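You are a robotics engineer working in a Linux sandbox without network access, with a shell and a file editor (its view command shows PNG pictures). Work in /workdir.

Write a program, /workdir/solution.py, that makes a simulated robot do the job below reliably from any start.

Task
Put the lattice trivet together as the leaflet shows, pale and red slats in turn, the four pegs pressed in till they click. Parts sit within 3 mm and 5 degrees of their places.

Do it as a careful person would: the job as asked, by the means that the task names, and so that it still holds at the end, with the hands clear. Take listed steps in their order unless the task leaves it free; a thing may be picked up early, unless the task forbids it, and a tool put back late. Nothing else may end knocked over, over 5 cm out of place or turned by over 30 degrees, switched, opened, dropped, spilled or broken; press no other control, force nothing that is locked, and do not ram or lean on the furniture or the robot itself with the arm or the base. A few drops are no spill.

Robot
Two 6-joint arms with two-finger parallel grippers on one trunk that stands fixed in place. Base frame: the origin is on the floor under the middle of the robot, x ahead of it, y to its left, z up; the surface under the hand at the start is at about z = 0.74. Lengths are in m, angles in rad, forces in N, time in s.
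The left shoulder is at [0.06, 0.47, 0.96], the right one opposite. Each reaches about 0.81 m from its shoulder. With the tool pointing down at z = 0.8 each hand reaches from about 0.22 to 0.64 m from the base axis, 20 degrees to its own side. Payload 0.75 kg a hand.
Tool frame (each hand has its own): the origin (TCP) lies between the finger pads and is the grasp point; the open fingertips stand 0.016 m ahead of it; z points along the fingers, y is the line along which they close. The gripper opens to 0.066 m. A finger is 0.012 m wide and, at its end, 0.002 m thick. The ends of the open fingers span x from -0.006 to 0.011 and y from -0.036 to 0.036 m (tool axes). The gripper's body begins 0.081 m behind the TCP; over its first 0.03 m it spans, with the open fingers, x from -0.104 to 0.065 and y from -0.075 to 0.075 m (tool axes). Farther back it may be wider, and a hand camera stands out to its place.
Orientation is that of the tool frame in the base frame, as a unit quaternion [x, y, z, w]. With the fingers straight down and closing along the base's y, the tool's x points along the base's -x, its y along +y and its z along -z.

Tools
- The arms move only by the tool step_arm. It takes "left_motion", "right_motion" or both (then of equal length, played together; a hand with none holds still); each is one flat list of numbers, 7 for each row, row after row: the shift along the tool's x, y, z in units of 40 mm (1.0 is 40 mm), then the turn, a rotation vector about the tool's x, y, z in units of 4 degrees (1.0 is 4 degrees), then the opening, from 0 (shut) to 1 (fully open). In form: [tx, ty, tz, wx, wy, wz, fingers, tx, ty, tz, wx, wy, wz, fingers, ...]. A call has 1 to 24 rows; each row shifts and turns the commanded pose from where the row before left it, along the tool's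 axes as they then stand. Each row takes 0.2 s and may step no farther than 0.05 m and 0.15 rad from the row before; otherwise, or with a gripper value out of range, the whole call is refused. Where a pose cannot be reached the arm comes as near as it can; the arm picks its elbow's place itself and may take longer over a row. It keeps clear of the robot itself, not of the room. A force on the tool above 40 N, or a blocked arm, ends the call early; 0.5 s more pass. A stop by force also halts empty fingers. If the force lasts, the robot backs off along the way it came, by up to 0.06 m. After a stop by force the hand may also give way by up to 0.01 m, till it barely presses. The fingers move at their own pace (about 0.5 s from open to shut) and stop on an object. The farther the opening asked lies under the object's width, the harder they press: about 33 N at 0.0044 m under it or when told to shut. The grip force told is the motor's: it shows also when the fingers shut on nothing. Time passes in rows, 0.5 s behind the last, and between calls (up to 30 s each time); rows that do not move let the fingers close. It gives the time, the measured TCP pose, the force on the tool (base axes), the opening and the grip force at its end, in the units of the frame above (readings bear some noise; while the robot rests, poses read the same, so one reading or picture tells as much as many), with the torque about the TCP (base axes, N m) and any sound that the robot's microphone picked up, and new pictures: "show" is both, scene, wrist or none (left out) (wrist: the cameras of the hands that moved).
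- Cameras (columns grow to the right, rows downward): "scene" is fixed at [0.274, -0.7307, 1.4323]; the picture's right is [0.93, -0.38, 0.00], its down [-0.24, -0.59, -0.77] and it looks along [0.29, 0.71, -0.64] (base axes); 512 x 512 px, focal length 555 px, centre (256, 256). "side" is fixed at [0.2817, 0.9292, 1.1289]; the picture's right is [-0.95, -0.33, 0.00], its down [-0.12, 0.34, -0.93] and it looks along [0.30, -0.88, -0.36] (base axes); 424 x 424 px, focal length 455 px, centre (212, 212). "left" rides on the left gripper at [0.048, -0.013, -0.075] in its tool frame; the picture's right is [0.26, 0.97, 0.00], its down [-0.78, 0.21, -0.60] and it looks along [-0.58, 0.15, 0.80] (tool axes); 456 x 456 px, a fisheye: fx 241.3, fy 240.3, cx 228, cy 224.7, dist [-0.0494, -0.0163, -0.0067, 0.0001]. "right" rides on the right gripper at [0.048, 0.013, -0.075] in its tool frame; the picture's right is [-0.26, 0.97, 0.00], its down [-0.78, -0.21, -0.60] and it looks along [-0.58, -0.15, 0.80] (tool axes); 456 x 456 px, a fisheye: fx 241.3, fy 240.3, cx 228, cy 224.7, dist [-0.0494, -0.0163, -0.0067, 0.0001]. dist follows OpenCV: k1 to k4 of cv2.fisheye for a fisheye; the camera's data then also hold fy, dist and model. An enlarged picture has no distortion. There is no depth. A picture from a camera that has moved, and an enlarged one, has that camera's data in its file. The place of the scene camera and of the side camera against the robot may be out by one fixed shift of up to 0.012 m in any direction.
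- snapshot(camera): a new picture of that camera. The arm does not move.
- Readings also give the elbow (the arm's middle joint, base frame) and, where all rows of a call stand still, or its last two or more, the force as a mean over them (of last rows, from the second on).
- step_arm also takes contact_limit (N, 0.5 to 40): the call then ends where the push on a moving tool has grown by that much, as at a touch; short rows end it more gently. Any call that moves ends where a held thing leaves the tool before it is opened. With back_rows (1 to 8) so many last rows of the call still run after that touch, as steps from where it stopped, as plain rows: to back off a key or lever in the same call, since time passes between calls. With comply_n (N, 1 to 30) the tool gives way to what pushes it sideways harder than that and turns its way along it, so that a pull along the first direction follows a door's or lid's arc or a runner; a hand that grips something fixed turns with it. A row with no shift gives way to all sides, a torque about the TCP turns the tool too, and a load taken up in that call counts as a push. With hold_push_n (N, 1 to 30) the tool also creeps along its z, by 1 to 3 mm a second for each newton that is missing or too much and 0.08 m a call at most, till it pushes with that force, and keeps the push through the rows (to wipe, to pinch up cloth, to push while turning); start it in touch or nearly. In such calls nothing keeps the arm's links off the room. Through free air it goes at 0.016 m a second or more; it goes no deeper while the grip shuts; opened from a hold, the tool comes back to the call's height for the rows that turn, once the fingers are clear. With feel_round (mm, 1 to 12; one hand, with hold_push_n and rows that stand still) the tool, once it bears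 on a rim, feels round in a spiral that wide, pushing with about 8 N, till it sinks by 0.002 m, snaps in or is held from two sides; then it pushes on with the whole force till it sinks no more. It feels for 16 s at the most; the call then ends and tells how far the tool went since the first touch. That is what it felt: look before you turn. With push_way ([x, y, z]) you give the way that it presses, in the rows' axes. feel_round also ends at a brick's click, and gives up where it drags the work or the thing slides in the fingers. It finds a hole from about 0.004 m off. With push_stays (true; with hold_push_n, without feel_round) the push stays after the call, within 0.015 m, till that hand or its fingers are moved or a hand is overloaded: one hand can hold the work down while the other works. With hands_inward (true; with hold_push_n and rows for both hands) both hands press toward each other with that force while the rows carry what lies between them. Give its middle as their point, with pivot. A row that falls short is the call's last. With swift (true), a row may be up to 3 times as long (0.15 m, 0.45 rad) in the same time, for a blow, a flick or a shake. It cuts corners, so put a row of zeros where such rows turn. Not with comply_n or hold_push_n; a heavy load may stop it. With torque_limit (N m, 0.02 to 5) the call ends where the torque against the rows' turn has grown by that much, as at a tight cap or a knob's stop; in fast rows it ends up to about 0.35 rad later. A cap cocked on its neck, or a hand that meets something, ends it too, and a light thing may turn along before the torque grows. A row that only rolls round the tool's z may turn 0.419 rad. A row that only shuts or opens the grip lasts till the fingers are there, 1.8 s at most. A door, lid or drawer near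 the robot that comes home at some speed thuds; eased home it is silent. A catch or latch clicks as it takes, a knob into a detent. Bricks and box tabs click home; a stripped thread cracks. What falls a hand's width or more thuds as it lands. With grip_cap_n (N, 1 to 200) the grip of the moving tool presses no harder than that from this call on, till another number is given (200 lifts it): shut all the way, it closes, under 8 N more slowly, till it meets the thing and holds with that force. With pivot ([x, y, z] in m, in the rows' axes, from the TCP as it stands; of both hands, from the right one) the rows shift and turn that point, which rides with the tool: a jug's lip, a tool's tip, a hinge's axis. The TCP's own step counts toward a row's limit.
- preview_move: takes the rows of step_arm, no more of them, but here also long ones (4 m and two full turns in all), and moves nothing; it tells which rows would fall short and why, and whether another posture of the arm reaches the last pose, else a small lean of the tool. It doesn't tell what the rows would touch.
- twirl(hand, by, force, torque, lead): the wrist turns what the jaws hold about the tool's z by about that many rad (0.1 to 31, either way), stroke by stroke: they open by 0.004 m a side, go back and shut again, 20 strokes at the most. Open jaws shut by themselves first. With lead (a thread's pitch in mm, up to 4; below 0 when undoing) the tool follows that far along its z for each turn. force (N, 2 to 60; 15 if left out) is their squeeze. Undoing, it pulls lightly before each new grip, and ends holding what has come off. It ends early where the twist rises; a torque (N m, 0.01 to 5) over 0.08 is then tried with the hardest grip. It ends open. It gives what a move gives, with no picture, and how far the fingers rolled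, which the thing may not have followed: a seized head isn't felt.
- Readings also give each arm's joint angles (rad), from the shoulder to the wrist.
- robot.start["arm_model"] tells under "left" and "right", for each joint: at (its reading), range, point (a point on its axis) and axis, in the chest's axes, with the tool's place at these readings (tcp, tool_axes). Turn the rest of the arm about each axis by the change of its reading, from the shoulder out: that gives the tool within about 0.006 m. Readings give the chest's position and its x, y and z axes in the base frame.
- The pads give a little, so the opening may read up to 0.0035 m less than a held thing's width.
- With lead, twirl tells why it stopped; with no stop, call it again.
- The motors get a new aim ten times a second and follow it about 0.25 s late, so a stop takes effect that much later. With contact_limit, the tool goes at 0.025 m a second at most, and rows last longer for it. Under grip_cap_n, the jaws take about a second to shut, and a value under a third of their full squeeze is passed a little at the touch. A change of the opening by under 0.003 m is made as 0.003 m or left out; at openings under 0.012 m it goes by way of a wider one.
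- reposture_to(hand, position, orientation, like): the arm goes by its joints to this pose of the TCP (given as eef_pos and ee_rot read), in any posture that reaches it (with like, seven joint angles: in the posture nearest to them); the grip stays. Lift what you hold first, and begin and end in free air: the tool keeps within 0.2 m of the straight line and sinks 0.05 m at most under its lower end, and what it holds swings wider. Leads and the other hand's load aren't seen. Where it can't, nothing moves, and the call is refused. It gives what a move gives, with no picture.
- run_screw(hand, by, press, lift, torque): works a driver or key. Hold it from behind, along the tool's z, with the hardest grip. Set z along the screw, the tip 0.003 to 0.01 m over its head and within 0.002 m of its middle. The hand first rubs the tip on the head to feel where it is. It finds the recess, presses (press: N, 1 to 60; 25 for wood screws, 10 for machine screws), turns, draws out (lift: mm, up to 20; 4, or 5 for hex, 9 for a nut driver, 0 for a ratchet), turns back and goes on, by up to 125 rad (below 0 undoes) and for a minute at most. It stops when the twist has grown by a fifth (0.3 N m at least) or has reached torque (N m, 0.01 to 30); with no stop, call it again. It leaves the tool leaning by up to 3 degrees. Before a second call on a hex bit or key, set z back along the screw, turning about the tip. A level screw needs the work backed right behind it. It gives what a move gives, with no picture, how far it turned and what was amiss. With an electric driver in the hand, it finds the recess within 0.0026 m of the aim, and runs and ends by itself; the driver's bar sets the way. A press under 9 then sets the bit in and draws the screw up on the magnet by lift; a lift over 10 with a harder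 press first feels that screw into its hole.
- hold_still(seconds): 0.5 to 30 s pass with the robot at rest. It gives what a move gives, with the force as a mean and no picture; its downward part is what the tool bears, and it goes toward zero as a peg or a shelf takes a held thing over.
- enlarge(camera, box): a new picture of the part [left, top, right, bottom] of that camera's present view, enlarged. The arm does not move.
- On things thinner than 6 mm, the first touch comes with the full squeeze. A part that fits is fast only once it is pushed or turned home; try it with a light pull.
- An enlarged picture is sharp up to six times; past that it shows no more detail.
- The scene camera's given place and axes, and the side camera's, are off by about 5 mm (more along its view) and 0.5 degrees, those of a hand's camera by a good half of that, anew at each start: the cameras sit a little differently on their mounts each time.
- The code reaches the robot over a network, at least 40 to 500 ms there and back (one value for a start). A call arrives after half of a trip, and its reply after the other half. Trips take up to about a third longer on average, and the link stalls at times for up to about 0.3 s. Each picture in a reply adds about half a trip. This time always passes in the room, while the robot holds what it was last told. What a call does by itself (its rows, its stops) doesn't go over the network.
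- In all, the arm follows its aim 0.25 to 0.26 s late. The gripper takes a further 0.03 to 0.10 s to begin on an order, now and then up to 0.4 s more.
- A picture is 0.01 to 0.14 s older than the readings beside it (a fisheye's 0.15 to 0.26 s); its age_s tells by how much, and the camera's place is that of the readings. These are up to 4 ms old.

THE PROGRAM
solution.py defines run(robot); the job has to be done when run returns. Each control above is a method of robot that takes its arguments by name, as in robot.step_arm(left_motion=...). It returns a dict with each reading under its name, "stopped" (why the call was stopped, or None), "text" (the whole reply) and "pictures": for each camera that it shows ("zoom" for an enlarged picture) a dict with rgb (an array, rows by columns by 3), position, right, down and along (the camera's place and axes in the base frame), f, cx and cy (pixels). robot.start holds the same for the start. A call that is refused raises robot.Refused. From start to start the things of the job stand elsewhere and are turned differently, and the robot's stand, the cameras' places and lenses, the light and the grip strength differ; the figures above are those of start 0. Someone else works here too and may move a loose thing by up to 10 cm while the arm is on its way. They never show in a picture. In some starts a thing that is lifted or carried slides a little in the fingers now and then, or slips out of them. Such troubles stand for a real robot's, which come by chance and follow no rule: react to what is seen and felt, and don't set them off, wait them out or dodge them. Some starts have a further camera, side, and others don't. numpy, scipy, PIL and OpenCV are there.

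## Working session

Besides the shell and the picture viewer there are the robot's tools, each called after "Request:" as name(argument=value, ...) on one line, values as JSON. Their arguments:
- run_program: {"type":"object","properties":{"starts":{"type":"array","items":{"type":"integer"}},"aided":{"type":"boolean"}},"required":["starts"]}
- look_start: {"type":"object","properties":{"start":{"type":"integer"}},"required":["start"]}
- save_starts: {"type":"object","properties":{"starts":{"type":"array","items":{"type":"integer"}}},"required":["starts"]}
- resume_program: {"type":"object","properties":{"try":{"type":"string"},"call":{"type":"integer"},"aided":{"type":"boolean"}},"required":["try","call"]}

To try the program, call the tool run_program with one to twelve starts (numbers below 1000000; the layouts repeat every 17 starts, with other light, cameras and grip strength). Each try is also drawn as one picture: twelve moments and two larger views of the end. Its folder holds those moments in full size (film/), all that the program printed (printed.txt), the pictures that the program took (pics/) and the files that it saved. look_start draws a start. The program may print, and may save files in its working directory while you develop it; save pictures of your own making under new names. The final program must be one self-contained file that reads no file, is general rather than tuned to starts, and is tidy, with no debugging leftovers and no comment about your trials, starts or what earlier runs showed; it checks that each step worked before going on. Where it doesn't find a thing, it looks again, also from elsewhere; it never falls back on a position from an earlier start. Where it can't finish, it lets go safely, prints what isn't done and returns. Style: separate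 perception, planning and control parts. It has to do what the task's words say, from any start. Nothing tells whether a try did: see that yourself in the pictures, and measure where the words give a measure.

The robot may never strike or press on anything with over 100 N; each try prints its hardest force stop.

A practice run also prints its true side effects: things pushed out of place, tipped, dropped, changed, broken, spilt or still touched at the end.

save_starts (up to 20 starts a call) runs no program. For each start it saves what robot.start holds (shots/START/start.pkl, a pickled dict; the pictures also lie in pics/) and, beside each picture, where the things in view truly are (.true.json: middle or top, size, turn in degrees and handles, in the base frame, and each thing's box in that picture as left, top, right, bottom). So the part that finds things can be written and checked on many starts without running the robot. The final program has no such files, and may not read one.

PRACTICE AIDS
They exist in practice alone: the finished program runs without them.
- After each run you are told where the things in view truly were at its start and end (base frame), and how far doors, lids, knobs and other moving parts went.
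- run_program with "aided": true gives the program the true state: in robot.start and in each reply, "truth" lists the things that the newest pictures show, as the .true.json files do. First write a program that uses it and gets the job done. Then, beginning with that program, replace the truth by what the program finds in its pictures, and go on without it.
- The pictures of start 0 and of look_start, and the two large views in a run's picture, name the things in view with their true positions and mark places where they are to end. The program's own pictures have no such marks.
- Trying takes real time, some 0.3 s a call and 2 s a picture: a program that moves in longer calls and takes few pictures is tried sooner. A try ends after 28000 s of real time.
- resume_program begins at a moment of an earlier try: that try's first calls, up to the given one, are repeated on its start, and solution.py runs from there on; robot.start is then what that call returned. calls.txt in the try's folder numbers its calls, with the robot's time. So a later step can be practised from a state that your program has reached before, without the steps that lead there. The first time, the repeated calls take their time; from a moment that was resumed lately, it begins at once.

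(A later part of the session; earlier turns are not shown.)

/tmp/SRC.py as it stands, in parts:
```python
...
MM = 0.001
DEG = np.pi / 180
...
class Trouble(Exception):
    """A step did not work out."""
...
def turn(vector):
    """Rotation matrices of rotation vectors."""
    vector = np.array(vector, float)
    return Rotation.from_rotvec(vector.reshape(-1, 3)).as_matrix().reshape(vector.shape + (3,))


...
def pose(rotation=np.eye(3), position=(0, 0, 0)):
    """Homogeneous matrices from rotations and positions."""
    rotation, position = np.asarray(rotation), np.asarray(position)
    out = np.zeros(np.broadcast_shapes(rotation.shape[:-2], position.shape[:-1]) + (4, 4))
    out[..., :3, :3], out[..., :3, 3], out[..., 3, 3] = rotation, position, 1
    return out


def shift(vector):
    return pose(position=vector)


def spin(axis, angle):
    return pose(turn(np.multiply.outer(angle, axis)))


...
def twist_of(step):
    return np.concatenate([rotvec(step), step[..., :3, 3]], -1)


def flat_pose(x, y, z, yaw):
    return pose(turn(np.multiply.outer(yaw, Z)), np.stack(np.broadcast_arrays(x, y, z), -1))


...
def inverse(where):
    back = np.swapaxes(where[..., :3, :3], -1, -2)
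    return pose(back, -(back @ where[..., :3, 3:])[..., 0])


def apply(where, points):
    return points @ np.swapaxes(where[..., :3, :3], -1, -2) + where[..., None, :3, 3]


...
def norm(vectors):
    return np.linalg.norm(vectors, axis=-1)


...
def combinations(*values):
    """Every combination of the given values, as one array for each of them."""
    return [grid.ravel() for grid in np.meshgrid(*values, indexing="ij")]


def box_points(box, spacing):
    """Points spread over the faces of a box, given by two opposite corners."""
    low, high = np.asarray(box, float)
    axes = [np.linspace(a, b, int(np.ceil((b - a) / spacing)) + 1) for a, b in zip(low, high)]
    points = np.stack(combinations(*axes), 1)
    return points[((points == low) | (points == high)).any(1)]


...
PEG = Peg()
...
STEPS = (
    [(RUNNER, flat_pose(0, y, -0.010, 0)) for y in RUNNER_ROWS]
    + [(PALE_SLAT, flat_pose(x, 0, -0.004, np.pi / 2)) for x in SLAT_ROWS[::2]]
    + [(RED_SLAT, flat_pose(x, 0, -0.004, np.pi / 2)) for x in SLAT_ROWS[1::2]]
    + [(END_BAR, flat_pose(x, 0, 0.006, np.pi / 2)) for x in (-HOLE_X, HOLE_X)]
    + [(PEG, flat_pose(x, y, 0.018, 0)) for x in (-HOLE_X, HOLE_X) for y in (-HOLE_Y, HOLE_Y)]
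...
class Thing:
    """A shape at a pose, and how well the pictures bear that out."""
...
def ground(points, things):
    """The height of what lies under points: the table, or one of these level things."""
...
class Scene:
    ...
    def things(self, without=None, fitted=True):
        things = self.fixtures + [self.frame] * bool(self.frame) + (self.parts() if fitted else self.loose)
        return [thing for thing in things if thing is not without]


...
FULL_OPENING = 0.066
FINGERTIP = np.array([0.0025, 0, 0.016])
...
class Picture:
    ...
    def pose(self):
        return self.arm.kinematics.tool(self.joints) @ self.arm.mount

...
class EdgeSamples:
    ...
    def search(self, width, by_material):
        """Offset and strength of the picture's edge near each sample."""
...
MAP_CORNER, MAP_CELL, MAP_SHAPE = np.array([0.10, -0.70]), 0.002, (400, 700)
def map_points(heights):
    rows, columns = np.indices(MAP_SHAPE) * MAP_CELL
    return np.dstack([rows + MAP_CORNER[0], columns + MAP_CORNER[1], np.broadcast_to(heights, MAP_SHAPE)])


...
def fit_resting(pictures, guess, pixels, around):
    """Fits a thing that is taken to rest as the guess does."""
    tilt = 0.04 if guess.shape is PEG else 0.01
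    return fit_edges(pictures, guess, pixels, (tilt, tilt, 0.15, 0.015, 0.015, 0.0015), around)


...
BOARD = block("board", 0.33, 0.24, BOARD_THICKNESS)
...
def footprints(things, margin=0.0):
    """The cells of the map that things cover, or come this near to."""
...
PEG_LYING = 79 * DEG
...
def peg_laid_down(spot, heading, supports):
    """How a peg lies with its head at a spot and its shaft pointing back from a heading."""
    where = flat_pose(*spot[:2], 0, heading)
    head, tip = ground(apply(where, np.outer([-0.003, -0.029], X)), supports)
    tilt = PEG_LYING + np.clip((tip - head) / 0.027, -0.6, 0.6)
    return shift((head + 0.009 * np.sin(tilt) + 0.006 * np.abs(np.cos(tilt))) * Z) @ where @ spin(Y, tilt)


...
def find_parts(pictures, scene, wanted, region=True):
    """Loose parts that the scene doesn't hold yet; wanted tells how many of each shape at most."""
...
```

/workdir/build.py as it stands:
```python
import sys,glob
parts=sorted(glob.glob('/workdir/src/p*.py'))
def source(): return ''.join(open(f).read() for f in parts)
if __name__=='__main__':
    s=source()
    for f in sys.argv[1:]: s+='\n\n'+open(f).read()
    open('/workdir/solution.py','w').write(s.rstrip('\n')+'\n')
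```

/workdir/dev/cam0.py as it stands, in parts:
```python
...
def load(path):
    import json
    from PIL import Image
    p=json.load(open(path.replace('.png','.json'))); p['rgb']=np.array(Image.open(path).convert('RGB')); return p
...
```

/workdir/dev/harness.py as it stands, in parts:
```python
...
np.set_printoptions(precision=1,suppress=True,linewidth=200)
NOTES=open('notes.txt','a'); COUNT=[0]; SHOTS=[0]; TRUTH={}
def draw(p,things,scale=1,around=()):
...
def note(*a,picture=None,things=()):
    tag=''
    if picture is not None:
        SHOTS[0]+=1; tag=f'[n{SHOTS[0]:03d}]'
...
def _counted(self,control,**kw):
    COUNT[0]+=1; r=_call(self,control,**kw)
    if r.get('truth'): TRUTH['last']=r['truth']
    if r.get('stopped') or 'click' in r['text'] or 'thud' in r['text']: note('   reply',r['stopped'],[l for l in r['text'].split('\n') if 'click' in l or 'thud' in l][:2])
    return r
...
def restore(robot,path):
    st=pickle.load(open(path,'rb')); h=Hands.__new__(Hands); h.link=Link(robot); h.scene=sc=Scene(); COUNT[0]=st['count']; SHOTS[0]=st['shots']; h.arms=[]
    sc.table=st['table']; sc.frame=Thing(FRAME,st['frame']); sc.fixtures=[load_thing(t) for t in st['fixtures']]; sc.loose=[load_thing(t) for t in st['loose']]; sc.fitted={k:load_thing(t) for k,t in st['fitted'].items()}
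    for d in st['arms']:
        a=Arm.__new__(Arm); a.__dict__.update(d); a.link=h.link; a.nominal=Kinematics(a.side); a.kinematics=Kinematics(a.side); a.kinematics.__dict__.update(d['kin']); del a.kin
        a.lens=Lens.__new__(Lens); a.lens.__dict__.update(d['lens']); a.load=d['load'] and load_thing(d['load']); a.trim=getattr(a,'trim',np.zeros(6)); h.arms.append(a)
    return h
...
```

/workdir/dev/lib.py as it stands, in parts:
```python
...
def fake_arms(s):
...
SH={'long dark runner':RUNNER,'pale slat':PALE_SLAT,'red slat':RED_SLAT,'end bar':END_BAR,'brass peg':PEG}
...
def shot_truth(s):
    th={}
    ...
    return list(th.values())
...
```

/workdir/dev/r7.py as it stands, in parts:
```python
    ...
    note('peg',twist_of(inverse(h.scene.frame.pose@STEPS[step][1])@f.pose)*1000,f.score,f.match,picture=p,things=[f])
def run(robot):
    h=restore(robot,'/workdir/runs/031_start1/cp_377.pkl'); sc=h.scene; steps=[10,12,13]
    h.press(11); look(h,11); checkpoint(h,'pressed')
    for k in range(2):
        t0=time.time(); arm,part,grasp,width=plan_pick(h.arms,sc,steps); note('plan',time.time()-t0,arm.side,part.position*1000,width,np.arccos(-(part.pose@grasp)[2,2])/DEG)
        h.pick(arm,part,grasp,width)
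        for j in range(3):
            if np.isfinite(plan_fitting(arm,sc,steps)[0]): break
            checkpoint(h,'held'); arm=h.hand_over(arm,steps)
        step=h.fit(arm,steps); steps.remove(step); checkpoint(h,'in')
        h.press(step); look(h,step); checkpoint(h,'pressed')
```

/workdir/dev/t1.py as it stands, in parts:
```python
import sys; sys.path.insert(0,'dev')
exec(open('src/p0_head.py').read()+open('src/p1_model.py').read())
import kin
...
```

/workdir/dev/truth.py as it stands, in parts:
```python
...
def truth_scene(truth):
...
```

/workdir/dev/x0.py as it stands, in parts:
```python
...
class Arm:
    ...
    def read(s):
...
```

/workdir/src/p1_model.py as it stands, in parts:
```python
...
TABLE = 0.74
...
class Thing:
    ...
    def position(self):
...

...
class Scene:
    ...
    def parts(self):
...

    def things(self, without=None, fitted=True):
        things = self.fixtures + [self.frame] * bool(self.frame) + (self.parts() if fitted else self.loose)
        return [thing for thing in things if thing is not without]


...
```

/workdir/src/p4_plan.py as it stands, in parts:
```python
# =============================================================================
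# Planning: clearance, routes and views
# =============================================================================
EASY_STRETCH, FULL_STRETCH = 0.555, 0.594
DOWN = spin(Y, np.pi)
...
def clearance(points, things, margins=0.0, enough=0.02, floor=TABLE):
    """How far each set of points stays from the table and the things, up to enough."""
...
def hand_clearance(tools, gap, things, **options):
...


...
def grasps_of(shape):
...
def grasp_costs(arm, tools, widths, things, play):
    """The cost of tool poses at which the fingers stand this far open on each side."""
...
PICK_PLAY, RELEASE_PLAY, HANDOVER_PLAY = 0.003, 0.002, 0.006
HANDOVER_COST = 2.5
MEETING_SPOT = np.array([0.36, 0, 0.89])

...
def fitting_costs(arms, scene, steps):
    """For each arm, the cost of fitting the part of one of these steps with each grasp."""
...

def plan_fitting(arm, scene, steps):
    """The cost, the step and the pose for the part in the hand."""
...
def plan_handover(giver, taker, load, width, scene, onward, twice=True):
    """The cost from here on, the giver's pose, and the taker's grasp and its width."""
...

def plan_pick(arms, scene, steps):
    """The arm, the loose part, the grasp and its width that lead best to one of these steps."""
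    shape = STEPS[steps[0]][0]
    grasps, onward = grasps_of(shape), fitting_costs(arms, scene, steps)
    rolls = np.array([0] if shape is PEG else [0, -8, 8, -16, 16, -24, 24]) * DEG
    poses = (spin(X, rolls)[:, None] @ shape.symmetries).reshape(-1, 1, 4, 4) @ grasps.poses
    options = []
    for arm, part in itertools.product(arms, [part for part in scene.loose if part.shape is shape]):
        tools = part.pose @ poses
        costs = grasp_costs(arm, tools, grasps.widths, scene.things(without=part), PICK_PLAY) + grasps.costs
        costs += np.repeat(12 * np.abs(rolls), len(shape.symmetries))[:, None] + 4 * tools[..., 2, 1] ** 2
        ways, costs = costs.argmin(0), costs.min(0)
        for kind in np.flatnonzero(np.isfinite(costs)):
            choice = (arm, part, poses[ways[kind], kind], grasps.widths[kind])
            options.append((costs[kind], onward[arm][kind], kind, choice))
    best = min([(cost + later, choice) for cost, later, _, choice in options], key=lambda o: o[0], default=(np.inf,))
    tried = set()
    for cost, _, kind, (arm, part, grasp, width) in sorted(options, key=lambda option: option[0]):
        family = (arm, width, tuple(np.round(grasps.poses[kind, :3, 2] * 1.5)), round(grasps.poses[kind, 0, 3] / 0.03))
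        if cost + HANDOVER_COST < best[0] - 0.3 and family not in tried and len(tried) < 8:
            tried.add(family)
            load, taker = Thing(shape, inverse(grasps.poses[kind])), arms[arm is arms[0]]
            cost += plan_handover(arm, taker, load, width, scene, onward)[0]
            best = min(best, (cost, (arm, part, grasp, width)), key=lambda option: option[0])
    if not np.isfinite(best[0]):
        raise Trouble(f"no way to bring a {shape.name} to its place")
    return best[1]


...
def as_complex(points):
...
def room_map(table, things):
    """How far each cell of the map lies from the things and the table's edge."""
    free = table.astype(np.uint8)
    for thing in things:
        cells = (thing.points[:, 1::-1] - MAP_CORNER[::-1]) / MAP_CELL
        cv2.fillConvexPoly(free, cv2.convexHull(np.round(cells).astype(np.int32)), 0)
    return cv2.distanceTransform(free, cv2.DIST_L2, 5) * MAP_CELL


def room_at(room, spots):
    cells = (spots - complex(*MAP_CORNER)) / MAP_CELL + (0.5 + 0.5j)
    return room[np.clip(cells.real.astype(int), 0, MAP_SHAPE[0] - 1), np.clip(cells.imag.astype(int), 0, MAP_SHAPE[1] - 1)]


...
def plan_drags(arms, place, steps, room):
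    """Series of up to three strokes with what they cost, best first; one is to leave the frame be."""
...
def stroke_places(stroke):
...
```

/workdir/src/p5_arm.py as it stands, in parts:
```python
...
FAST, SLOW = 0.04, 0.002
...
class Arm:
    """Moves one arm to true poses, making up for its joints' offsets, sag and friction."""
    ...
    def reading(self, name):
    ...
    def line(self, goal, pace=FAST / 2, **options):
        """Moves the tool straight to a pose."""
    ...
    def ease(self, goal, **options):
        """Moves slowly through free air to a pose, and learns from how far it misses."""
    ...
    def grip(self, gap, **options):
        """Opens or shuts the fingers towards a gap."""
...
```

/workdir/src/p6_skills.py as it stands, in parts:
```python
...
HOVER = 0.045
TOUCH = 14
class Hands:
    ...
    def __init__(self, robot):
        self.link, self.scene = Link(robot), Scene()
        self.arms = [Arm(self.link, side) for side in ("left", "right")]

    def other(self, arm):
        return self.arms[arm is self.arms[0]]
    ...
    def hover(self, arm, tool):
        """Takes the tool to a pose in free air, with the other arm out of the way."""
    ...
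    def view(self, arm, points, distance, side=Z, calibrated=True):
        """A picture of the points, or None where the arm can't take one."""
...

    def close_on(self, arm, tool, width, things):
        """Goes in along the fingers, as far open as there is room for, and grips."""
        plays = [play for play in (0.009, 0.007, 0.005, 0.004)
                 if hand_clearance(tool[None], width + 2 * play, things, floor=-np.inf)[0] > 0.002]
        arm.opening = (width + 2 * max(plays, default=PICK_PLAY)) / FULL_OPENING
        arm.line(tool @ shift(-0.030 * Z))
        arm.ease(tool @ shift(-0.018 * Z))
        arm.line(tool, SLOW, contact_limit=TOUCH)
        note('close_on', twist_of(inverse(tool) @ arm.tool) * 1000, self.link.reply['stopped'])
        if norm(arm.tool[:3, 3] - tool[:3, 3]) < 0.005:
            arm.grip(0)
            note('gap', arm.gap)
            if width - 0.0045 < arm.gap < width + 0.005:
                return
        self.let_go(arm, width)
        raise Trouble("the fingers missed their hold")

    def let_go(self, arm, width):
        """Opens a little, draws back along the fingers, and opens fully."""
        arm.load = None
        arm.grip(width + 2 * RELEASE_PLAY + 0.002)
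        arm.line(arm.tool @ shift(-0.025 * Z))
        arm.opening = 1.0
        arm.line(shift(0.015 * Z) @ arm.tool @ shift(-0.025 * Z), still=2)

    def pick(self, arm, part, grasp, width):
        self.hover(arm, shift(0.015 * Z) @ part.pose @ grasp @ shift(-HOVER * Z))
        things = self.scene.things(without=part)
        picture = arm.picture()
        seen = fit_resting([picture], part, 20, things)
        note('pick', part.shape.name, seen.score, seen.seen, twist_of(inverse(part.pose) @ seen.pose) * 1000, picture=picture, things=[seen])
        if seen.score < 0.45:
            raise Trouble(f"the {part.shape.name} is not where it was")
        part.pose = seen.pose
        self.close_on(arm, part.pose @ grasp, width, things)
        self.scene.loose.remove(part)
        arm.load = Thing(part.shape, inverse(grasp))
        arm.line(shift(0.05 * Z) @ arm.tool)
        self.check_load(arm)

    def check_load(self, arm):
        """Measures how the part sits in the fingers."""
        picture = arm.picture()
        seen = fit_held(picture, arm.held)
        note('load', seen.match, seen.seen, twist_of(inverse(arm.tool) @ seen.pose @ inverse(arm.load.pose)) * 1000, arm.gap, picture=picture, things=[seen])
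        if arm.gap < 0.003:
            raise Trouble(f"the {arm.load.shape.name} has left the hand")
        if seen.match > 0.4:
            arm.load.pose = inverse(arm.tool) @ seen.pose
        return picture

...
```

View /workdir/pics/m.png

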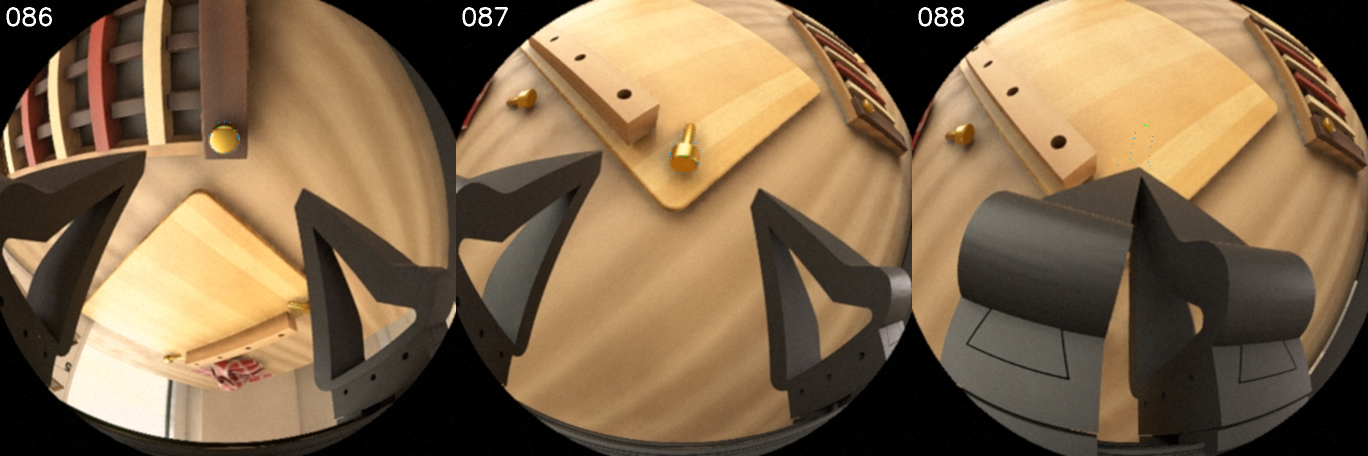

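```bash
cd /workdir/runs/032_start1; ls . film pics | head -60
```

```text
.:
calls.txt
cp_392.pkl
film
film.png
moves.pkl
n085.pkl
n085.png
n086.pkl
n086.png
n087.pkl
n087.png
n088.pkl
n088.png
notes.txt
pics
printed.txt
solution.py

film:
00_609s.png
01_609s.png
02_643s.png
03_643s.png
04_679s.png
05_679s.png
06_716s.png
07_716s.png
08_754s.png
09_754s.png
10_754s.png
11_754s.png

pics:
425_left.json
425_left.png
429_left.json
429_left.png
441_left.json
441_left.png
444_left.json
444_left.png
450_left.json
450_left.png
```

View /workdir/runs/032_start1/film.png

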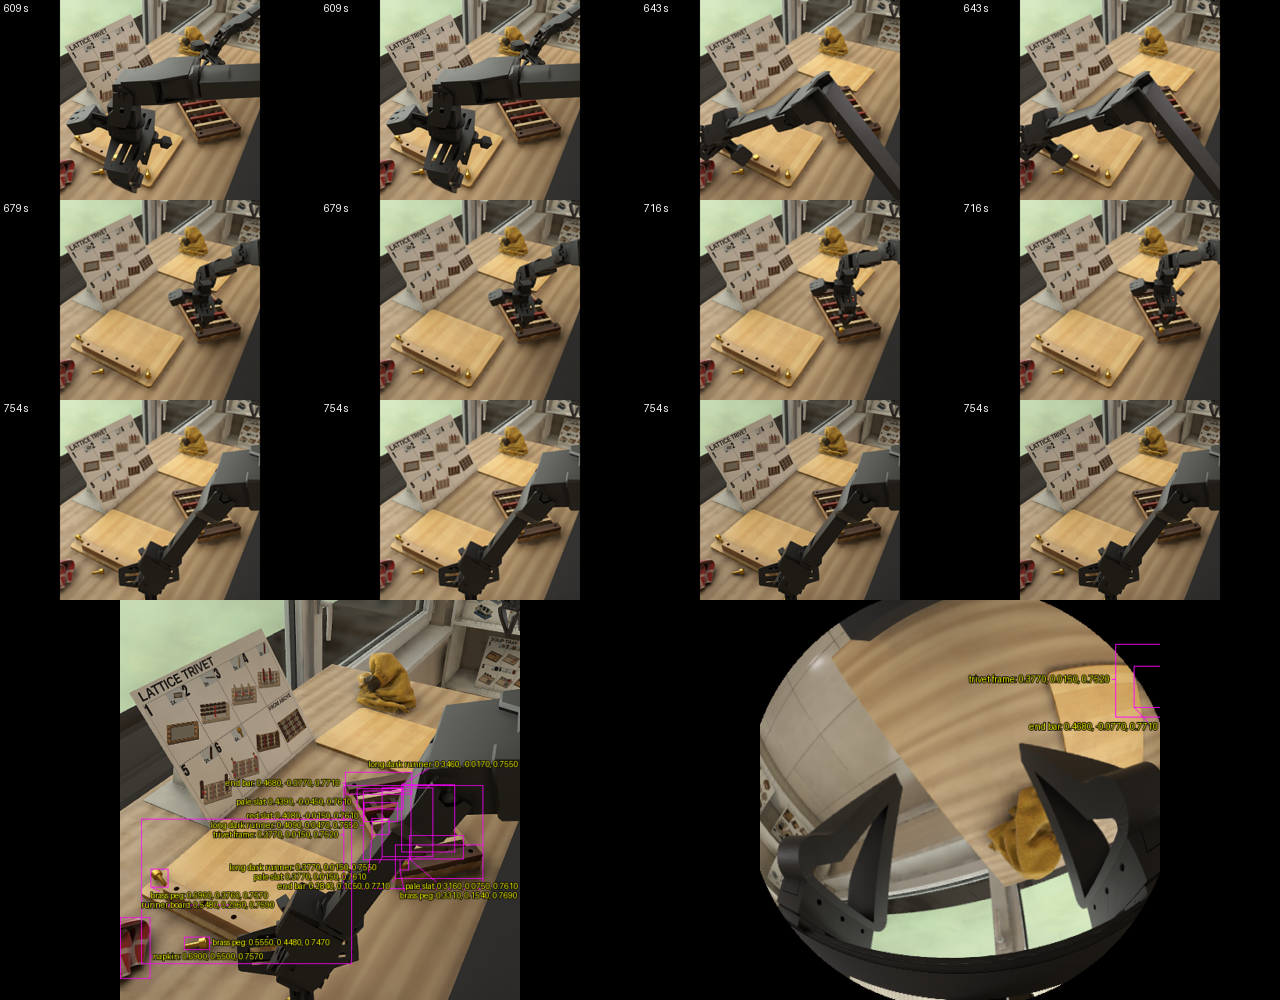

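```bash
cd /workdir; cat dev/t4.py; python3 - <<'E'
import sys; sys.path.insert(0,'dev')
from lib import *
for s in range(17):
    T=shot_truth(s); o=[]
    for t in T:
        if t['name'] in SH:
            c=np.array(t['centre']); R=min(np.hypot(c[0]-.06,c[1]-y) for y in(.47,-.47))
            if R>.6 or (t['tilt']>20 and 'peg' not in t['name']): o.append(f"{t['name'].split()[-1]}({c[0]:.2f},{c[1]:.2f}) R{R:.2f} y{t['yaw']:.0f} t{t['tilt']:.0f}")
    print(s,sum(t['name'] in SH for t in T),'; '.join(o))
E
```

```text
from lib import *
GROUPS=[[0,1,2],[3,4,5],[6,7],[8,9],[10,11,12,13]]
for s in map(int,sys.argv[1:]):
    arms=list(fake_arms(s).values()); sc=truth_scene(shot_truth(s)); t=time.time()
    c,st=plan_drags(arms,sc.frame.pose,STEPS,room_map(sc.table,sc.fixtures+sc.loose))[0]
    sc.frame.pose=stroke_places(st[-1])[-1]; out=[]
    for g in GROUPS:
        g=list(g)
        while g:
            try: arm,part,grasp,width=plan_pick(arms,sc,g)
            except Trouble as e: out.append(f'!!{STEPS[g[0]][0].name}{[ (p.position*1000).round() for p in sc.loose if p.shape is STEPS[g[0]][0]]}'); sc.fitted.update({k:Thing(*STEPS[k]) for k in g}); break
            tool=part.pose@grasp; txt=f"{part.shape.name[:3]}:{arm.side[0]}{np.arccos(-tool[2,2])/DEG:.0f}"+(f"r{np.arcsin(tool[2,1])/DEG:.0f}" if abs(tool[2,1])>.05 else '')
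            sc.loose.remove(part); G=grasps_of(part.shape)
            allg=(part.shape.symmetries[:,None]@G.poses).reshape(-1,4,4); grasp=allg[np.argmin(norm(twist_of(inverse(allg)@grasp)*[.03,.03,.03,1,1,1]))]
            arm.load=Thing(part.shape,inverse(grasp))
            for k in range(4):
                arm.link.reply=dict(arm.link.reply,**{arm.side+'_finger_gap':width})
                c,step,pl=plan_fitting(arm,sc,g)
                if np.isfinite(c): txt+=f">{np.arccos(-(pl@inverse(arm.load.pose))[2,2])/DEG:.0f}({c:.1f})"; break
                other=arms[arm is arms[0]]
                c,give,take,width=plan_handover(arm,other,arm.load,width,sc,fitting_costs(arms,sc,g))
                if give is None: txt+='!!H'; step=g[0]; break
                txt+=f'H{width*1000:.0f}'; other.load=Thing(part.shape,inverse(take)); arm.load=None; arm=other
            g.remove(step); sc.fitted[step]=Thing(*STEPS[step]); arm.load=None; out.append(txt)
    print(s,' '.join(out),round(time.time()-t,1),flush=True)
0 14 slat(0.73,-0.32) R0.68 y-90 t90; bar(0.65,-0.29) R0.62 y2 t0; peg(0.74,0.42) R0.68 y30 t78; peg(0.68,0.43) R0.62 y0 t78
1 14 bar(0.66,-0.32) R0.61 y-30 t0; peg(0.70,0.38) R0.64 y-141 t79
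2 14 bar(0.70,-0.28) R0.67 y126 t7; peg(0.76,0.47) R0.70 y-172 t79; peg(0.68,0.45) R0.62 y-80 t79
3 14 slat(0.40,-0.16) R0.46 y179 t90; slat(0.69,-0.26) R0.67 y14 t0; bar(0.70,-0.33) R0.66 y84 t0; peg(0.74,0.39) R0.68 y32 t79
4 14 runner(0.69,0.28) R0.66 y-91 t0; bar(0.72,-0.33) R0.67 y-131 t8
5 14 bar(0.72,-0.34) R0.67 y65 t6; peg(0.68,0.38) R0.63 y166 t82
6 14 runner(0.48,0.16) R0.53 y1 t90; bar(0.72,-0.35) R0.67 y-27 t11; peg(0.70,0.41) R0.64 y-108 t79
7 14 slat(0.68,-0.44) R0.62 y-24 t0; slat(0.57,-0.25) R0.56 y0 t90; bar(0.70,-0.36) R0.65 y-92 t6; peg(0.58,0.06) R0.66 y-108 t79; peg(0.74,0.31) R0.70 y-41 t79
8 14 bar(0.69,-0.30) R0.65 y24 t0; peg(0.67,0.39) R0.61 y-95 t79; peg(0.71,0.45) R0.65 y-5 t78; peg(0.67,0.49) R0.61 y-134 t79
9 14 slat(0.64,-0.32) R0.60 y77 t0; bar(0.76,-0.33) R0.72 y112 t7; peg(0.77,0.40) R0.72 y-45 t99
10 14 bar(0.71,-0.31) R0.67 y-59 t0; peg(0.67,0.45) R0.61 y-47 t79
11 14 slat(0.35,-0.33) R0.33 y83 t90; bar(0.67,-0.40) R0.62 y161 t0; peg(0.71,0.40) R0.65 y-81 t78
12 14 bar(0.64,-0.27) R0.61 y-173 t0; peg(0.70,0.31) R0.66 y-113 t79; peg(0.66,0.39) R0.60 y-93 t78
13 14 bar(0.72,-0.36) R0.67 y-71 t6; peg(0.68,0.39) R0.62 y-64 t79
14 14 bar(0.71,-0.37) R0.66 y-151 t10
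15 14 slat(0.40,-0.34) R0.36 y-81 t180; slat(0.65,-0.30) R0.61 y-90 t0; bar(0.76,-0.34) R0.71 y132 t0; peg(0.73,0.39) R0.68 y45 t79; peg(0.68,0.44) R0.62 y-158 t85
16 14 runner(0.44,0.15) R0.50 y174 t90; bar(0.70,-0.32) R0.66 y48 t0; peg(0.69,0.33) R0.65 y169 t79; peg(0.68,0.44) R0.62 y87 t180
```

```bash
cd /workdir; python3 - <<'E'
p='src/p4_plan.py'; s=open(p).read()
old=s[s.index("def plan_pick("):s.index("# =============================================================================\n# Planning: dragging")]
new='''class Pick:
    """An arm's grasp of a part. The part squares up to the hold as the fingers shut from their span."""

    def __init__(self, arm, part, kind, approach, span, cost):
        grasps = grasps_of(part.shape)
        self.arm, self.part, self.kind, self.approach, self.span, self.cost = arm, part, kind, approach, span, cost
        self.load, self.width = Thing(part.shape, inverse(grasps.poses[kind])), grasps.widths[kind]


def picks_of(arm, part, things):
    """The best way to take a part with each of its grasps; askew ones are for parts far away."""
    shape, grasps = part.shape, grasps_of(part.shape)
    slants = [(roll, 0) for roll in ((0,) if shape is PEG else (0, -8, 8, -16, 16, -24, 24))]
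    if norm((part.position - arm.kinematics.shoulder)[:2]) > EASY_STRETCH:
        slants += [(0, skew) for skew in (-14, 14, -28, 28, -40, 40)]
    picks = {}
    for roll, skew in np.array(slants) * DEG:
        squared = part.pose @ spin(X, roll) @ shape.symmetries[:, None] @ grasps.poses
        pads = shift((squared @ shift(FINGERTIP - 0.005 * Z))[..., :3, 3])
        swing = pads @ spin(Z, skew) @ inverse(pads)
        tools = swing @ squared
        spans = np.minimum(grasps.widths / np.cos(skew) + 0.025 * np.abs(np.tan(skew)), FULL_OPENING - 2 * PICK_PLAY)
        costs = grasp_costs(arm, tools, spans, things, PICK_PLAY) + grasps.costs
        costs += 12 * abs(roll) + 4 * abs(skew) + 4 * tools[..., 2, 1] ** 2
        able = np.isfinite(costs)
        if skew and able.any():
            swept = apply(swing[able] @ part.pose, shape.points)
            costs[able] += 2 * (clearance(swept, [thing for thing in things if thing.shape is not BOARD], floor=0) < 0.002)
        for kind in np.flatnonzero(able.any(0)):
            way = np.argmin(costs[:, kind])
            if kind not in picks or costs[way, kind] < picks[kind].cost:
                picks[kind] = Pick(arm, part, kind, inverse(part.pose) @ tools[way, kind], spans[kind], costs[way, kind])
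    return list(picks.values())


def plan_pick(arms, scene, steps):
    """The pick that leads best to one of these steps: directly, by the other hand, or by setting down."""
    shape, onward = STEPS[steps[0]][0], fitting_costs(arms, scene, steps)
    picks = [pick for arm in arms for part in scene.loose if part.shape is shape
             for pick in picks_of(arm, part, scene.things(without=part))]
    if not picks:
        raise Trouble(f"no {shape.name} can be gripped")
    totals = {pick: pick.cost + min(onward[pick.arm][pick.kind], SET_DOWN_COST) for pick in picks}
    tried = set()
    for pick in sorted(picks, key=lambda pick: pick.cost):
        hold = inverse(pick.load.pose)
        family = (pick.arm, pick.width, tuple(np.round(hold[:3, 2] * 1.5)), round(hold[0, 3] / 0.03))
        if pick.cost + HANDOVER_COST + 0.3 < min(totals.values()) and family not in tried and len(tried) < 8:
            tried.add(family)
            taker = arms[pick.arm is arms[0]]
            later = plan_handover(pick.arm, taker, pick.load, pick.width, scene, onward)[0]
            totals[pick] = min(totals[pick], pick.cost + later)
    return min(totals, key=totals.get)


def plan_set_down(arm, scene):
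    """A tool pose that lays the load on a free and level spot in easy reach."""
    shape, sign = arm.load.shape, arm.kinematics.sign
    rests = spin(Y, PEG_LYING) @ shape.symmetries if shape is PEG else spin(X, np.arange(4) * np.pi / 2)
    tool = min(rests @ inverse(arm.load.pose), key=lambda tool: tool[2, 2] + abs(tool[2, 1]))
    if tool[2, 2] > -0.6 or abs(tool[2, 1]) > 0.3:
        tool = DOWN @ shift(-arm.load.position)
    points = apply(tool @ arm.load.pose, shape.points)
    x, y, yaw = combinations(np.arange(0.24, 0.61, 0.02), -sign * np.arange(0, 0.5, 0.02), np.arange(24) * 15 * DEG)
    under = apply(flat_pose(x, y, 0, yaw), box_points([points.min(0) * [1, 1, 0], points.max(0) * [1, 1, 0]], 0.02))
    room = room_at(room_map(scene.table, [thing for thing in scene.things() if thing.shape is not BOARD]), as_complex(under))
    heights = ground(under, scene.fixtures)
    free = (room.min(1) > 0.012) & (np.ptp(heights, axis=1) < MM)
    tools = flat_pose(x, y, heights[:, 0] + 0.0015 - points[:, 2].min(), yaw)[free] @ tool
    away = as_complex(tools[:, :3, 3] - arm.kinematics.shoulder)
    costs = grasp_costs(arm, tools, arm.gap, scene.things(), 0) + 15 * np.maximum(0.07 - room[free].min(1), 0)
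    costs += 3 * np.abs(np.abs(away) - 0.42) + 0.5 * np.abs(np.sin(yaw[free] - np.angle(away)))
    if not np.isfinite(costs).any():
        raise Trouble(f"no room to set the {shape.name} down")
    return tools[np.argmin(costs)]


'''
s=s.replace(old,new)
s=s.replace("HANDOVER_COST = 2.5\n","HANDOVER_COST, SET_DOWN_COST = 2.5, 9.0\n")
old=s[s.index("    free = table.astype(np.uint8)"):s.index("def room_at")]
s=s.replace(old,'''    return cv2.distanceTransform(np.uint8(table & ~footprints(things)), cv2.DIST_L2, 5) * MAP_CELL


''')
open(p,'w').write(s)
open('dev/t4.py','w').write('''from lib import *
GROUPS=[[0,1,2],[3,4,5],[6,7],[8,9],[10,11,12,13]]
def scene_of(s,rng):
    sc=truth_scene(shot_truth(s))
    for t in sc.fixtures:
        if t.shape.name=='board': t.shape=BOARD
    for p in sc.loose:
        if p.shape is PEG and abs(p.pose[2,2])<.5:
            c=p.position-.0125*p.pose[:3,2]; a=rng.uniform(0,6.28); p.pose=peg_laid_down(c+.0125*np.array([np.cos(a),np.sin(a),0]),a,sc.fixtures[:3])
    return sc
if __name__=='__main__':
  for s in map(int,sys.argv[1:]):
    arms=list(fake_arms(s).values()); sc=scene_of(s,np.random.default_rng(s)); t=time.time()
    c,st=plan_drags(arms,sc.frame.pose,STEPS,room_map(sc.table,sc.fixtures+sc.loose))[0]
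    sc.frame.pose=stroke_places(st[-1])[-1]; out=[]
    for g in GROUPS:
        g=list(g); n=0
        while g:
            n+=1
            try:
                if n>9: raise Trouble()
                k=plan_pick(arms,sc,g)
            except Trouble as e: out.append(f'!!{STEPS[g[0]][0].name}{[ (p.position*1000).round() for p in sc.loose if p.shape is STEPS[g[0]][0]]}'); sc.fitted.update({k:Thing(*STEPS[k]) for k in g}); break
            arm,part,width=k.arm,k.part,k.width; tool=part.pose@k.approach
            txt=f"{part.shape.name[:3]}:{arm.side[0]}{np.arccos(-tool[2,2])/DEG:.0f}"+(f"r{np.arcsin(tool[2,1])/DEG:.0f}" if abs(tool[2,1])>.05 else '')+(f"k{(k.span-width)*1000:.0f}" if k.span>width+1e-4 else '')+('s' if width==.008 else '')+(f"[{k.cost:.1f}]" if k.cost>2 else '')
            sc.loose.remove(part); arm.load=k.load
            for j in range(4):
                arm.link.reply=dict(arm.link.reply,**{arm.side+'_finger_gap':width})
                c,step,pl=plan_fitting(arm,sc,g)
                if np.isfinite(c): txt+=f">{np.arccos(-(pl@inverse(arm.load.pose))[2,2])/DEG:.0f}"+(f"({c:.1f})" if c>1 else ''); g.remove(step); sc.fitted[step]=Thing(*STEPS[step]); break
                other=arms[arm is arms[0]]
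                c,give,take,width=plan_handover(arm,other,arm.load,width,sc,fitting_costs(arms,sc,g))
                if give is None: w=plan_set_down(arm,sc)@arm.load.pose; sc.loose.append(Thing(part.shape,w)); txt+=f'D({w[0,3]:.2f},{w[1,3]:.2f})'; break
                txt+=f'H{width*1000:.0f}'; other.load=Thing(part.shape,inverse(take)); arm.load=None; arm=other
            arm.load=None; out.append(txt)
    print(s,' '.join(x for x in out if len(x)>11 or 'H' in x or x[0]=='p' and x[1]=='e'),round(time.time()-t,1),flush=True)
''')
E
cd dev; (python3 t4.py 0 1 2 3 4 5 6 7 > /tmp/a.txt 2>&1 &) ; time python3 t4.py 8 9 10 11 12 13 14 15 16 > /tmp/b.txt 2>&1; sleep 8; cat /tmp/a.txt /tmp/b.txt
```

```text
/workdir/dev/t4.py:25: RuntimeWarning: invalid value encountered in arccos
  txt=f"{part.shape.name[:3]}:{arm.side[0]}{np.arccos(-tool[2,2])/DEG:.0f}"+(f"r{np.arcsin(tool[2,1])/DEG:.0f}" if abs(tool[2,1])>.05 else '')+(f"k{(k.span-width)*1000:.0f}" if k.span>width+1e-4 else '')+('s' if width==.008 else '')+(f"[{k.cost:.1f}]" if k.cost>2 else '')
/workdir/dev/t4.py:30: RuntimeWarning: invalid value encountered in arccos
  if np.isfinite(c): txt+=f">{np.arccos(-(pl@inverse(arm.load.pose))[2,2])/DEG:.0f}"+(f"({c:.1f})" if c>1 else ''); g.remove(step); sc.fitted[step]=Thing(*STEPS[step]); break
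0 run:lnan>nan !!pale slat[array([ 727., -320.,  746.])] end:r36k7[2.9]>36 peg:l0>nan peg:l11sH18>36 peg:l23H18>6 !!peg[array([734., 436., 750.])] 12.4
1 peg:l0>0 peg:l19>60 peg:l19r15H18>6 !!peg[array([705., 389., 750.])] 12.6
2 peg:l19>60 peg:l6>6 peg:l23r-15H18>12 !!peg[array([759., 479., 750.])] 8.5
3 red:r12H12>nan peg:l4>54 peg:l0>nan peg:l15r15H18>12 peg:l47k26[4.1]D(0.40,0.24) peg:l43>36 11.6
4 run:l20r16[5.9]>12 end:r30k7[3.1]>30(1.0) peg:l2>60 peg:l25>54 peg:l19>60 peg:l11H18>6 8.0
5 peg:l19>60 peg:l19>60 peg:l19s[2.0]H18>42 peg:l0D(0.48,0.46) peg:l54>54 9.3
6 run:l0H12>6 end:r48k7[3.0]>48 peg:l19>60 peg:l0>nan peg:l17s[4.0]H18>30 peg:l43r-15k23s[4.4]H18>48 9.7
7 run:l6D(0.42,0.44) run:l0D(0.42,0.44) run:l0D(0.42,0.44) run:l0D(0.42,0.44) run:l0D(0.42,0.44) run:l0D(0.42,0.44) run:l0D(0.42,0.44) !!runner[array([420., 440., 752.])] !!red slat[array([ 573., -254.,  746.])] peg:l19>60 peg:l28r-15>54 peg:l41H18>6 !!peg[array([747., 296., 750.])] 9.3
8 end:r36k30[4.3]>36 peg:l37>42 peg:l28r15>54 peg:l29H18>6 !!peg[array([675., 481., 750.])] 7.7
9 peg:l25>54 peg:l0>0 peg:l24r15>60(1.2) !!peg[array([763., 389., 750.])] 4.4
/workdir/dev/t4.py:25: RuntimeWarning: invalid value encountered in arccos
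  txt=f"{part.shape.name[:3]}:{arm.side[0]}{np.arccos(-tool[2,2])/DEG:.0f}"+(f"r{np.arcsin(tool[2,1])/DEG:.0f}" if abs(tool[2,1])>.05 else '')+(f"k{(k.span-width)*1000:.0f}" if k.span>width+1e-4 else '')+('s' if width==.008 else '')+(f"[{k.cost:.1f}]" if k.cost>2 else '')
10 peg:l19>60 peg:l19>60 peg:l11sH18>36 peg:l19r-15H18>6 16.3
11 pal:r6H12H12>24 end:r36k17[3.4]>36 peg:l19>60 peg:l28r15>54 peg:l23H18>6 !!peg[array([531., 120., 750.])] 13.2
12 end:r36k7[2.5]>36 peg:l19>60 peg:l19>60 peg:l24r15[3.0]>60 peg:l35H18>6 5.8
13 peg:l4>54 peg:l11H18>6 peg:l17sH18>36 peg:l19r-15k7[2.4]H18>6 12.8
14 end:r42k17[4.5]>42 peg:l37>42 peg:l25>54 peg:l7s[3.4]H18>18 peg:l0D(0.48,0.46) peg:l48>48 10.3
/workdir/dev/t4.py:30: RuntimeWarning: invalid value encountered in arccos
  if np.isfinite(c): txt+=f">{np.arccos(-(pl@inverse(arm.load.pose))[2,2])/DEG:.0f}"+(f"({c:.1f})" if c>1 else ''); g.remove(step); sc.fitted[step]=Thing(*STEPS[step]); break
15 pal:r24H12>6 red:r30k7[2.0]>30 end:r42k7[2.8]>42 peg:l49>30 peg:l0>nan peg:l24r-15>60 peg:l41k16[3.7]H18>6 7.6
16 run:l0H12>6 end:r36k7[2.5]>36 peg:l31>48 peg:l25>54 peg:l19>60 peg:l30sH18>24 6.2
real	1m25.108s
user	1m21.840s
sys	0m1.689s
```

```bash
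cd /workdir; python3 - <<'E'
p='src/p6_skills.py'; s=open(p).read()
old=s[s.index("    def close_on("):s.index("    def let_go(")]
new='''    def search(self, spot, radius, shapes):
        """Looks at a place from two sides, and finds the loose parts of these shapes there anew."""
        scene, pictures = self.scene, []
        arm = min(self.arms, key=lambda arm: norm(arm.kinematics.shoulder - spot))
        home, spot = np.angle(as_complex(arm.kinematics.shoulder - spot)), np.r_[spot[:2], TABLE + 0.02]
        points = spot + 0.7 * radius * box_points([[-1, -1, 0], [1, 1, 0]], 0.5)
        for bearing in home + np.array([-1, 1]) * self.random.uniform(0.6, 1.3):
            pictures.append(self.view(arm, points, 0.11 + 0.9 * radius, turn(bearing * Z) @ turn(0.55 * Y) @ Z))
        scene.loose = [part for part in scene.loose if part.shape not in shapes or norm(part.position - spot) > 0.6 * radius]
        region = norm(map_points(spot[2]) - spot) < radius + max(shape.size[0] for shape in shapes) / 2
        found = find_parts([picture for picture in pictures if picture], scene, {shape: scene.missing(shape) for shape in shapes}, region)
        for picture in pictures:
            note('search', spot * 1000, radius, [(f.shape.name, (f.position * 1000).round(), round(f.score, 2), round(f.match, 2)) for f in found], picture=picture, things=found)
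        scene.loose += found
        return found

    def close_on(self, arm, tool, span, things):
        """Goes in along the fingers, as far open as there is room for, and grips."""
        plays = [play for play in (0.009, 0.007, 0.005, 0.004)
                 if hand_clearance(tool[None], span + 2 * play, things, floor=-np.inf)[0] > 0.002]
        arm.opening = min((span + 2 * max(plays, default=PICK_PLAY)) / FULL_OPENING, 1)
        arm.line(tool @ shift(-0.030 * Z))
        arm.ease(tool @ shift(-0.018 * Z))
        arm.line(tool, SLOW, contact_limit=TOUCH)
        note('close_on', twist_of(inverse(tool) @ arm.tool) * 1000, self.link.reply['stopped'])
        if norm(arm.tool[:3, 3] - tool[:3, 3]) < 0.005:
            arm.grip(0)
            note('gap', arm.gap, arm.reading('gripper_force'))
            if 0.004 < arm.gap < span + 0.005:
                return
        self.let_go(arm, span)
        raise Trouble("the fingers missed their hold")

'''
s=s.replace(old,new)
s=s.replace('''        self.arms = [Arm(self.link, side) for side in ("left", "right")]
''','''        self.arms = [Arm(self.link, side) for side in ("left", "right")]
        self.random = np.random.default_rng(0)
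''')
old=s[s.index("    def pick("):s.index("    def check_load(")]
new='''    def pick(self, pick):
        arm, part = pick.arm, pick.part
        self.hover(arm, shift(0.015 * Z) @ part.pose @ pick.approach @ shift(-HOVER * Z))
        things = self.scene.things(without=part)
        picture = arm.picture()
        seen = fit_resting([picture], part, 20, things)
        note('pick', part.shape.name, seen.score, seen.match, seen.seen, twist_of(inverse(part.pose) @ seen.pose) * 1000, picture=picture, things=[seen])
        if seen.score < 0.45:
            raise Trouble(f"the {part.shape.name} is not where it was")
        part.pose = seen.pose
        self.close_on(arm, part.pose @ pick.approach, pick.span, things)
        self.scene.loose.remove(part)
        arm.load = pick.load
        arm.line(shift(0.05 * Z) @ arm.tool)
        self.check_load(arm)

    def set_down(self, arm):
        """Lays the load on a free spot."""
        tool = plan_set_down(arm, self.scene)
        self.hover(arm, shift(0.04 * Z) @ tool)
        arm.line(shift(0.012 * Z) @ tool)
        arm.line(tool, SLOW, contact_limit=8)
        part = arm.held
        self.let_go(arm, arm.gap)
        self.scene.loose.append(part)
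        return part

'''
s=s.replace(old,new); open(p,'w').write(s)
p='src/p1_model.py'; s=open(p).read()
s=s.replace('''    def things(self, without''','''    def missing(self, shape):
        """How many parts of a shape are neither fitted nor known to lie somewhere."""
        return sum(wanted is shape for wanted, _ in STEPS) - sum(part.shape is shape for part in self.parts())

    def things(self, without''')
open(p,'w').write(s)
p='dev/harness.py'; s=open(p).read()
s=s.replace("    if r.get('truth')","    print(f'#{COUNT[0]}',control,[k for k in r if not k.startswith(('left','right','chest','clock','text','stopped','pictures'))],[l for l in r['text'].split('\\n') if not l.startswith(('left_','right_','chest','clock'))],file=TEXTS,flush=True)\n    if r.get('truth')")
s=s.replace("NOTES=open","TEXTS=open('texts.txt','a'); NOTES=open")
s=s.replace("h.arms=[]\n","h.arms=[]; h.random=np.random.default_rng(0)\n")
open(p,'w').write(s)
open('dev/r7.py','w').write('''def run(robot):
    h=restore(robot,'/workdir/runs/032_start1/cp_392.pkl'); sc=h.scene; steps=[10,12,13]; arm=h.arms[0]
    part=min(sc.loose,key=lambda p:p.position[0]); G=grasps_of(PEG)
    for lean,shaft in ((48,0),(48,0),(20,0),(20,0),(0,0),(10,1),(35,0)):
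        P=picks_of(arm,part,sc.things(without=part))
        def L(k): t=part.pose@k.approach; return np.arccos(-t[2,2])/DEG*np.sign(-t[:3,2]@part.pose[:3,2]+.19)
        k=min(P,key=lambda k:abs(L(k)-lean)+100*((k.width<.01)!=shaft)+10*k.cost)
        note('TRY',lean,shaft,L(k),k.cost,(inverse(part.pose@k.approach@shift(FINGERTIP))@part.pose)[:3,3]*1000,(part.pose@k.approach)[2,1])
        spot=part.position.copy()
        try:
            h.pick(k)
            for j in range(2): arm.line(shift(.03*(1-2*j)*Z)@arm.tool); note('moved',arm.gap)
            h.check_load(arm); spot=h.set_down(arm).position
        except Trouble as e:
            note('trouble',e); arm.load=None; arm.grip(.066)
        F=h.search(spot,.06,[PEG]) or h.search(spot,.14,[PEG]); part=F[0]
''')
E
python3 build.py dev/harness.py dev/truth.py dev/r7.py
```

```text
(no output)
```

Request:
resume_program(try="032_start1", call=392)

```text
start 1: the program ran to its end; ended at 975 s after 164 calls; force stops 0; side effects: none; picture: runs/033_start1/film.png
truly, at the start (base frame, m): trivet frame middle [0.539, -0.002, 0.752], turned 15.0 degrees; long dark runner middle [0.535, 0.201, 0.76], turned 0.0 degrees; long dark runner middle [0.535, 0.245, 0.76], turned 0.0 degrees; long dark runner middle [0.535, 0.289, 0.76], turned 0.0 degrees; pale slat middle [0.4, -0.278, 0.763], turned -95.0 degrees; red slat middle [0.537, -0.29, 0.763], turned -95.0 degrees; pale slat middle [0.446, -0.282, 0.763], turned -95.0 degrees; red slat middle [0.583, -0.295, 0.763], turned -95.0 degrees; pale slat middle [0.486, -0.351, 0.763], turned -80.0 degrees; end bar middle [0.55, 0.339, 0.756], turned -90.0 degrees; end bar middle [0.655, -0.323, 0.756], turned -30.0 degrees; brass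 peg middle [0.414, 0.38, 0.757], turned -107.0 degrees; brass peg middle [0.52, 0.395, 0.77], turned 90.0 degrees; brass peg middle [0.555, 0.448, 0.747], turned 121.0 degrees; brass peg middle [0.697, 0.379, 0.757], turned -141.0 degrees; slat board middle [0.534, -0.29, 0.745], turned -95.0 degrees
truly, at the end (base frame, m): trivet frame middle [0.377, 0.015, 0.752], turned -44.0 degrees; long dark runner middle [0.377, 0.015, 0.755], turned -44.0 degrees; long dark runner middle [0.346, -0.017, 0.755], turned -44.0 degrees; long dark runner middle [0.409, 0.047, 0.755], turned -44.0 degrees; pale slat middle [0.439, -0.045, 0.761], turned -135.0 degrees; red slat middle [0.408, -0.015, 0.761], turned -134.0 degrees; pale slat middle [0.377, 0.015, 0.761], turned 46.0 degrees; red slat middle [0.346, 0.045, 0.761], turned -135.0 degrees; pale slat middle [0.316, 0.075, 0.761], turned -135.0 degrees; end bar middle [0.284, 0.105, 0.771], turned 137.0 degrees; end bar middle [0.468, -0.077, 0.771], turned -44.0 degrees; brass peg middle [0.459, 0.48, 0.747], turned 126.0 degrees; brass peg middle [0.331, 0.154, 0.769], turned 118.0 degrees; brass peg middle [0.555, 0.448, 0.747], turned 121.0 degrees; brass peg middle [0.696, 0.376, 0.757], turned -139.0 degrees; runner board middle [0.548, 0.296, 0.759], turned -90.0 degrees
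```

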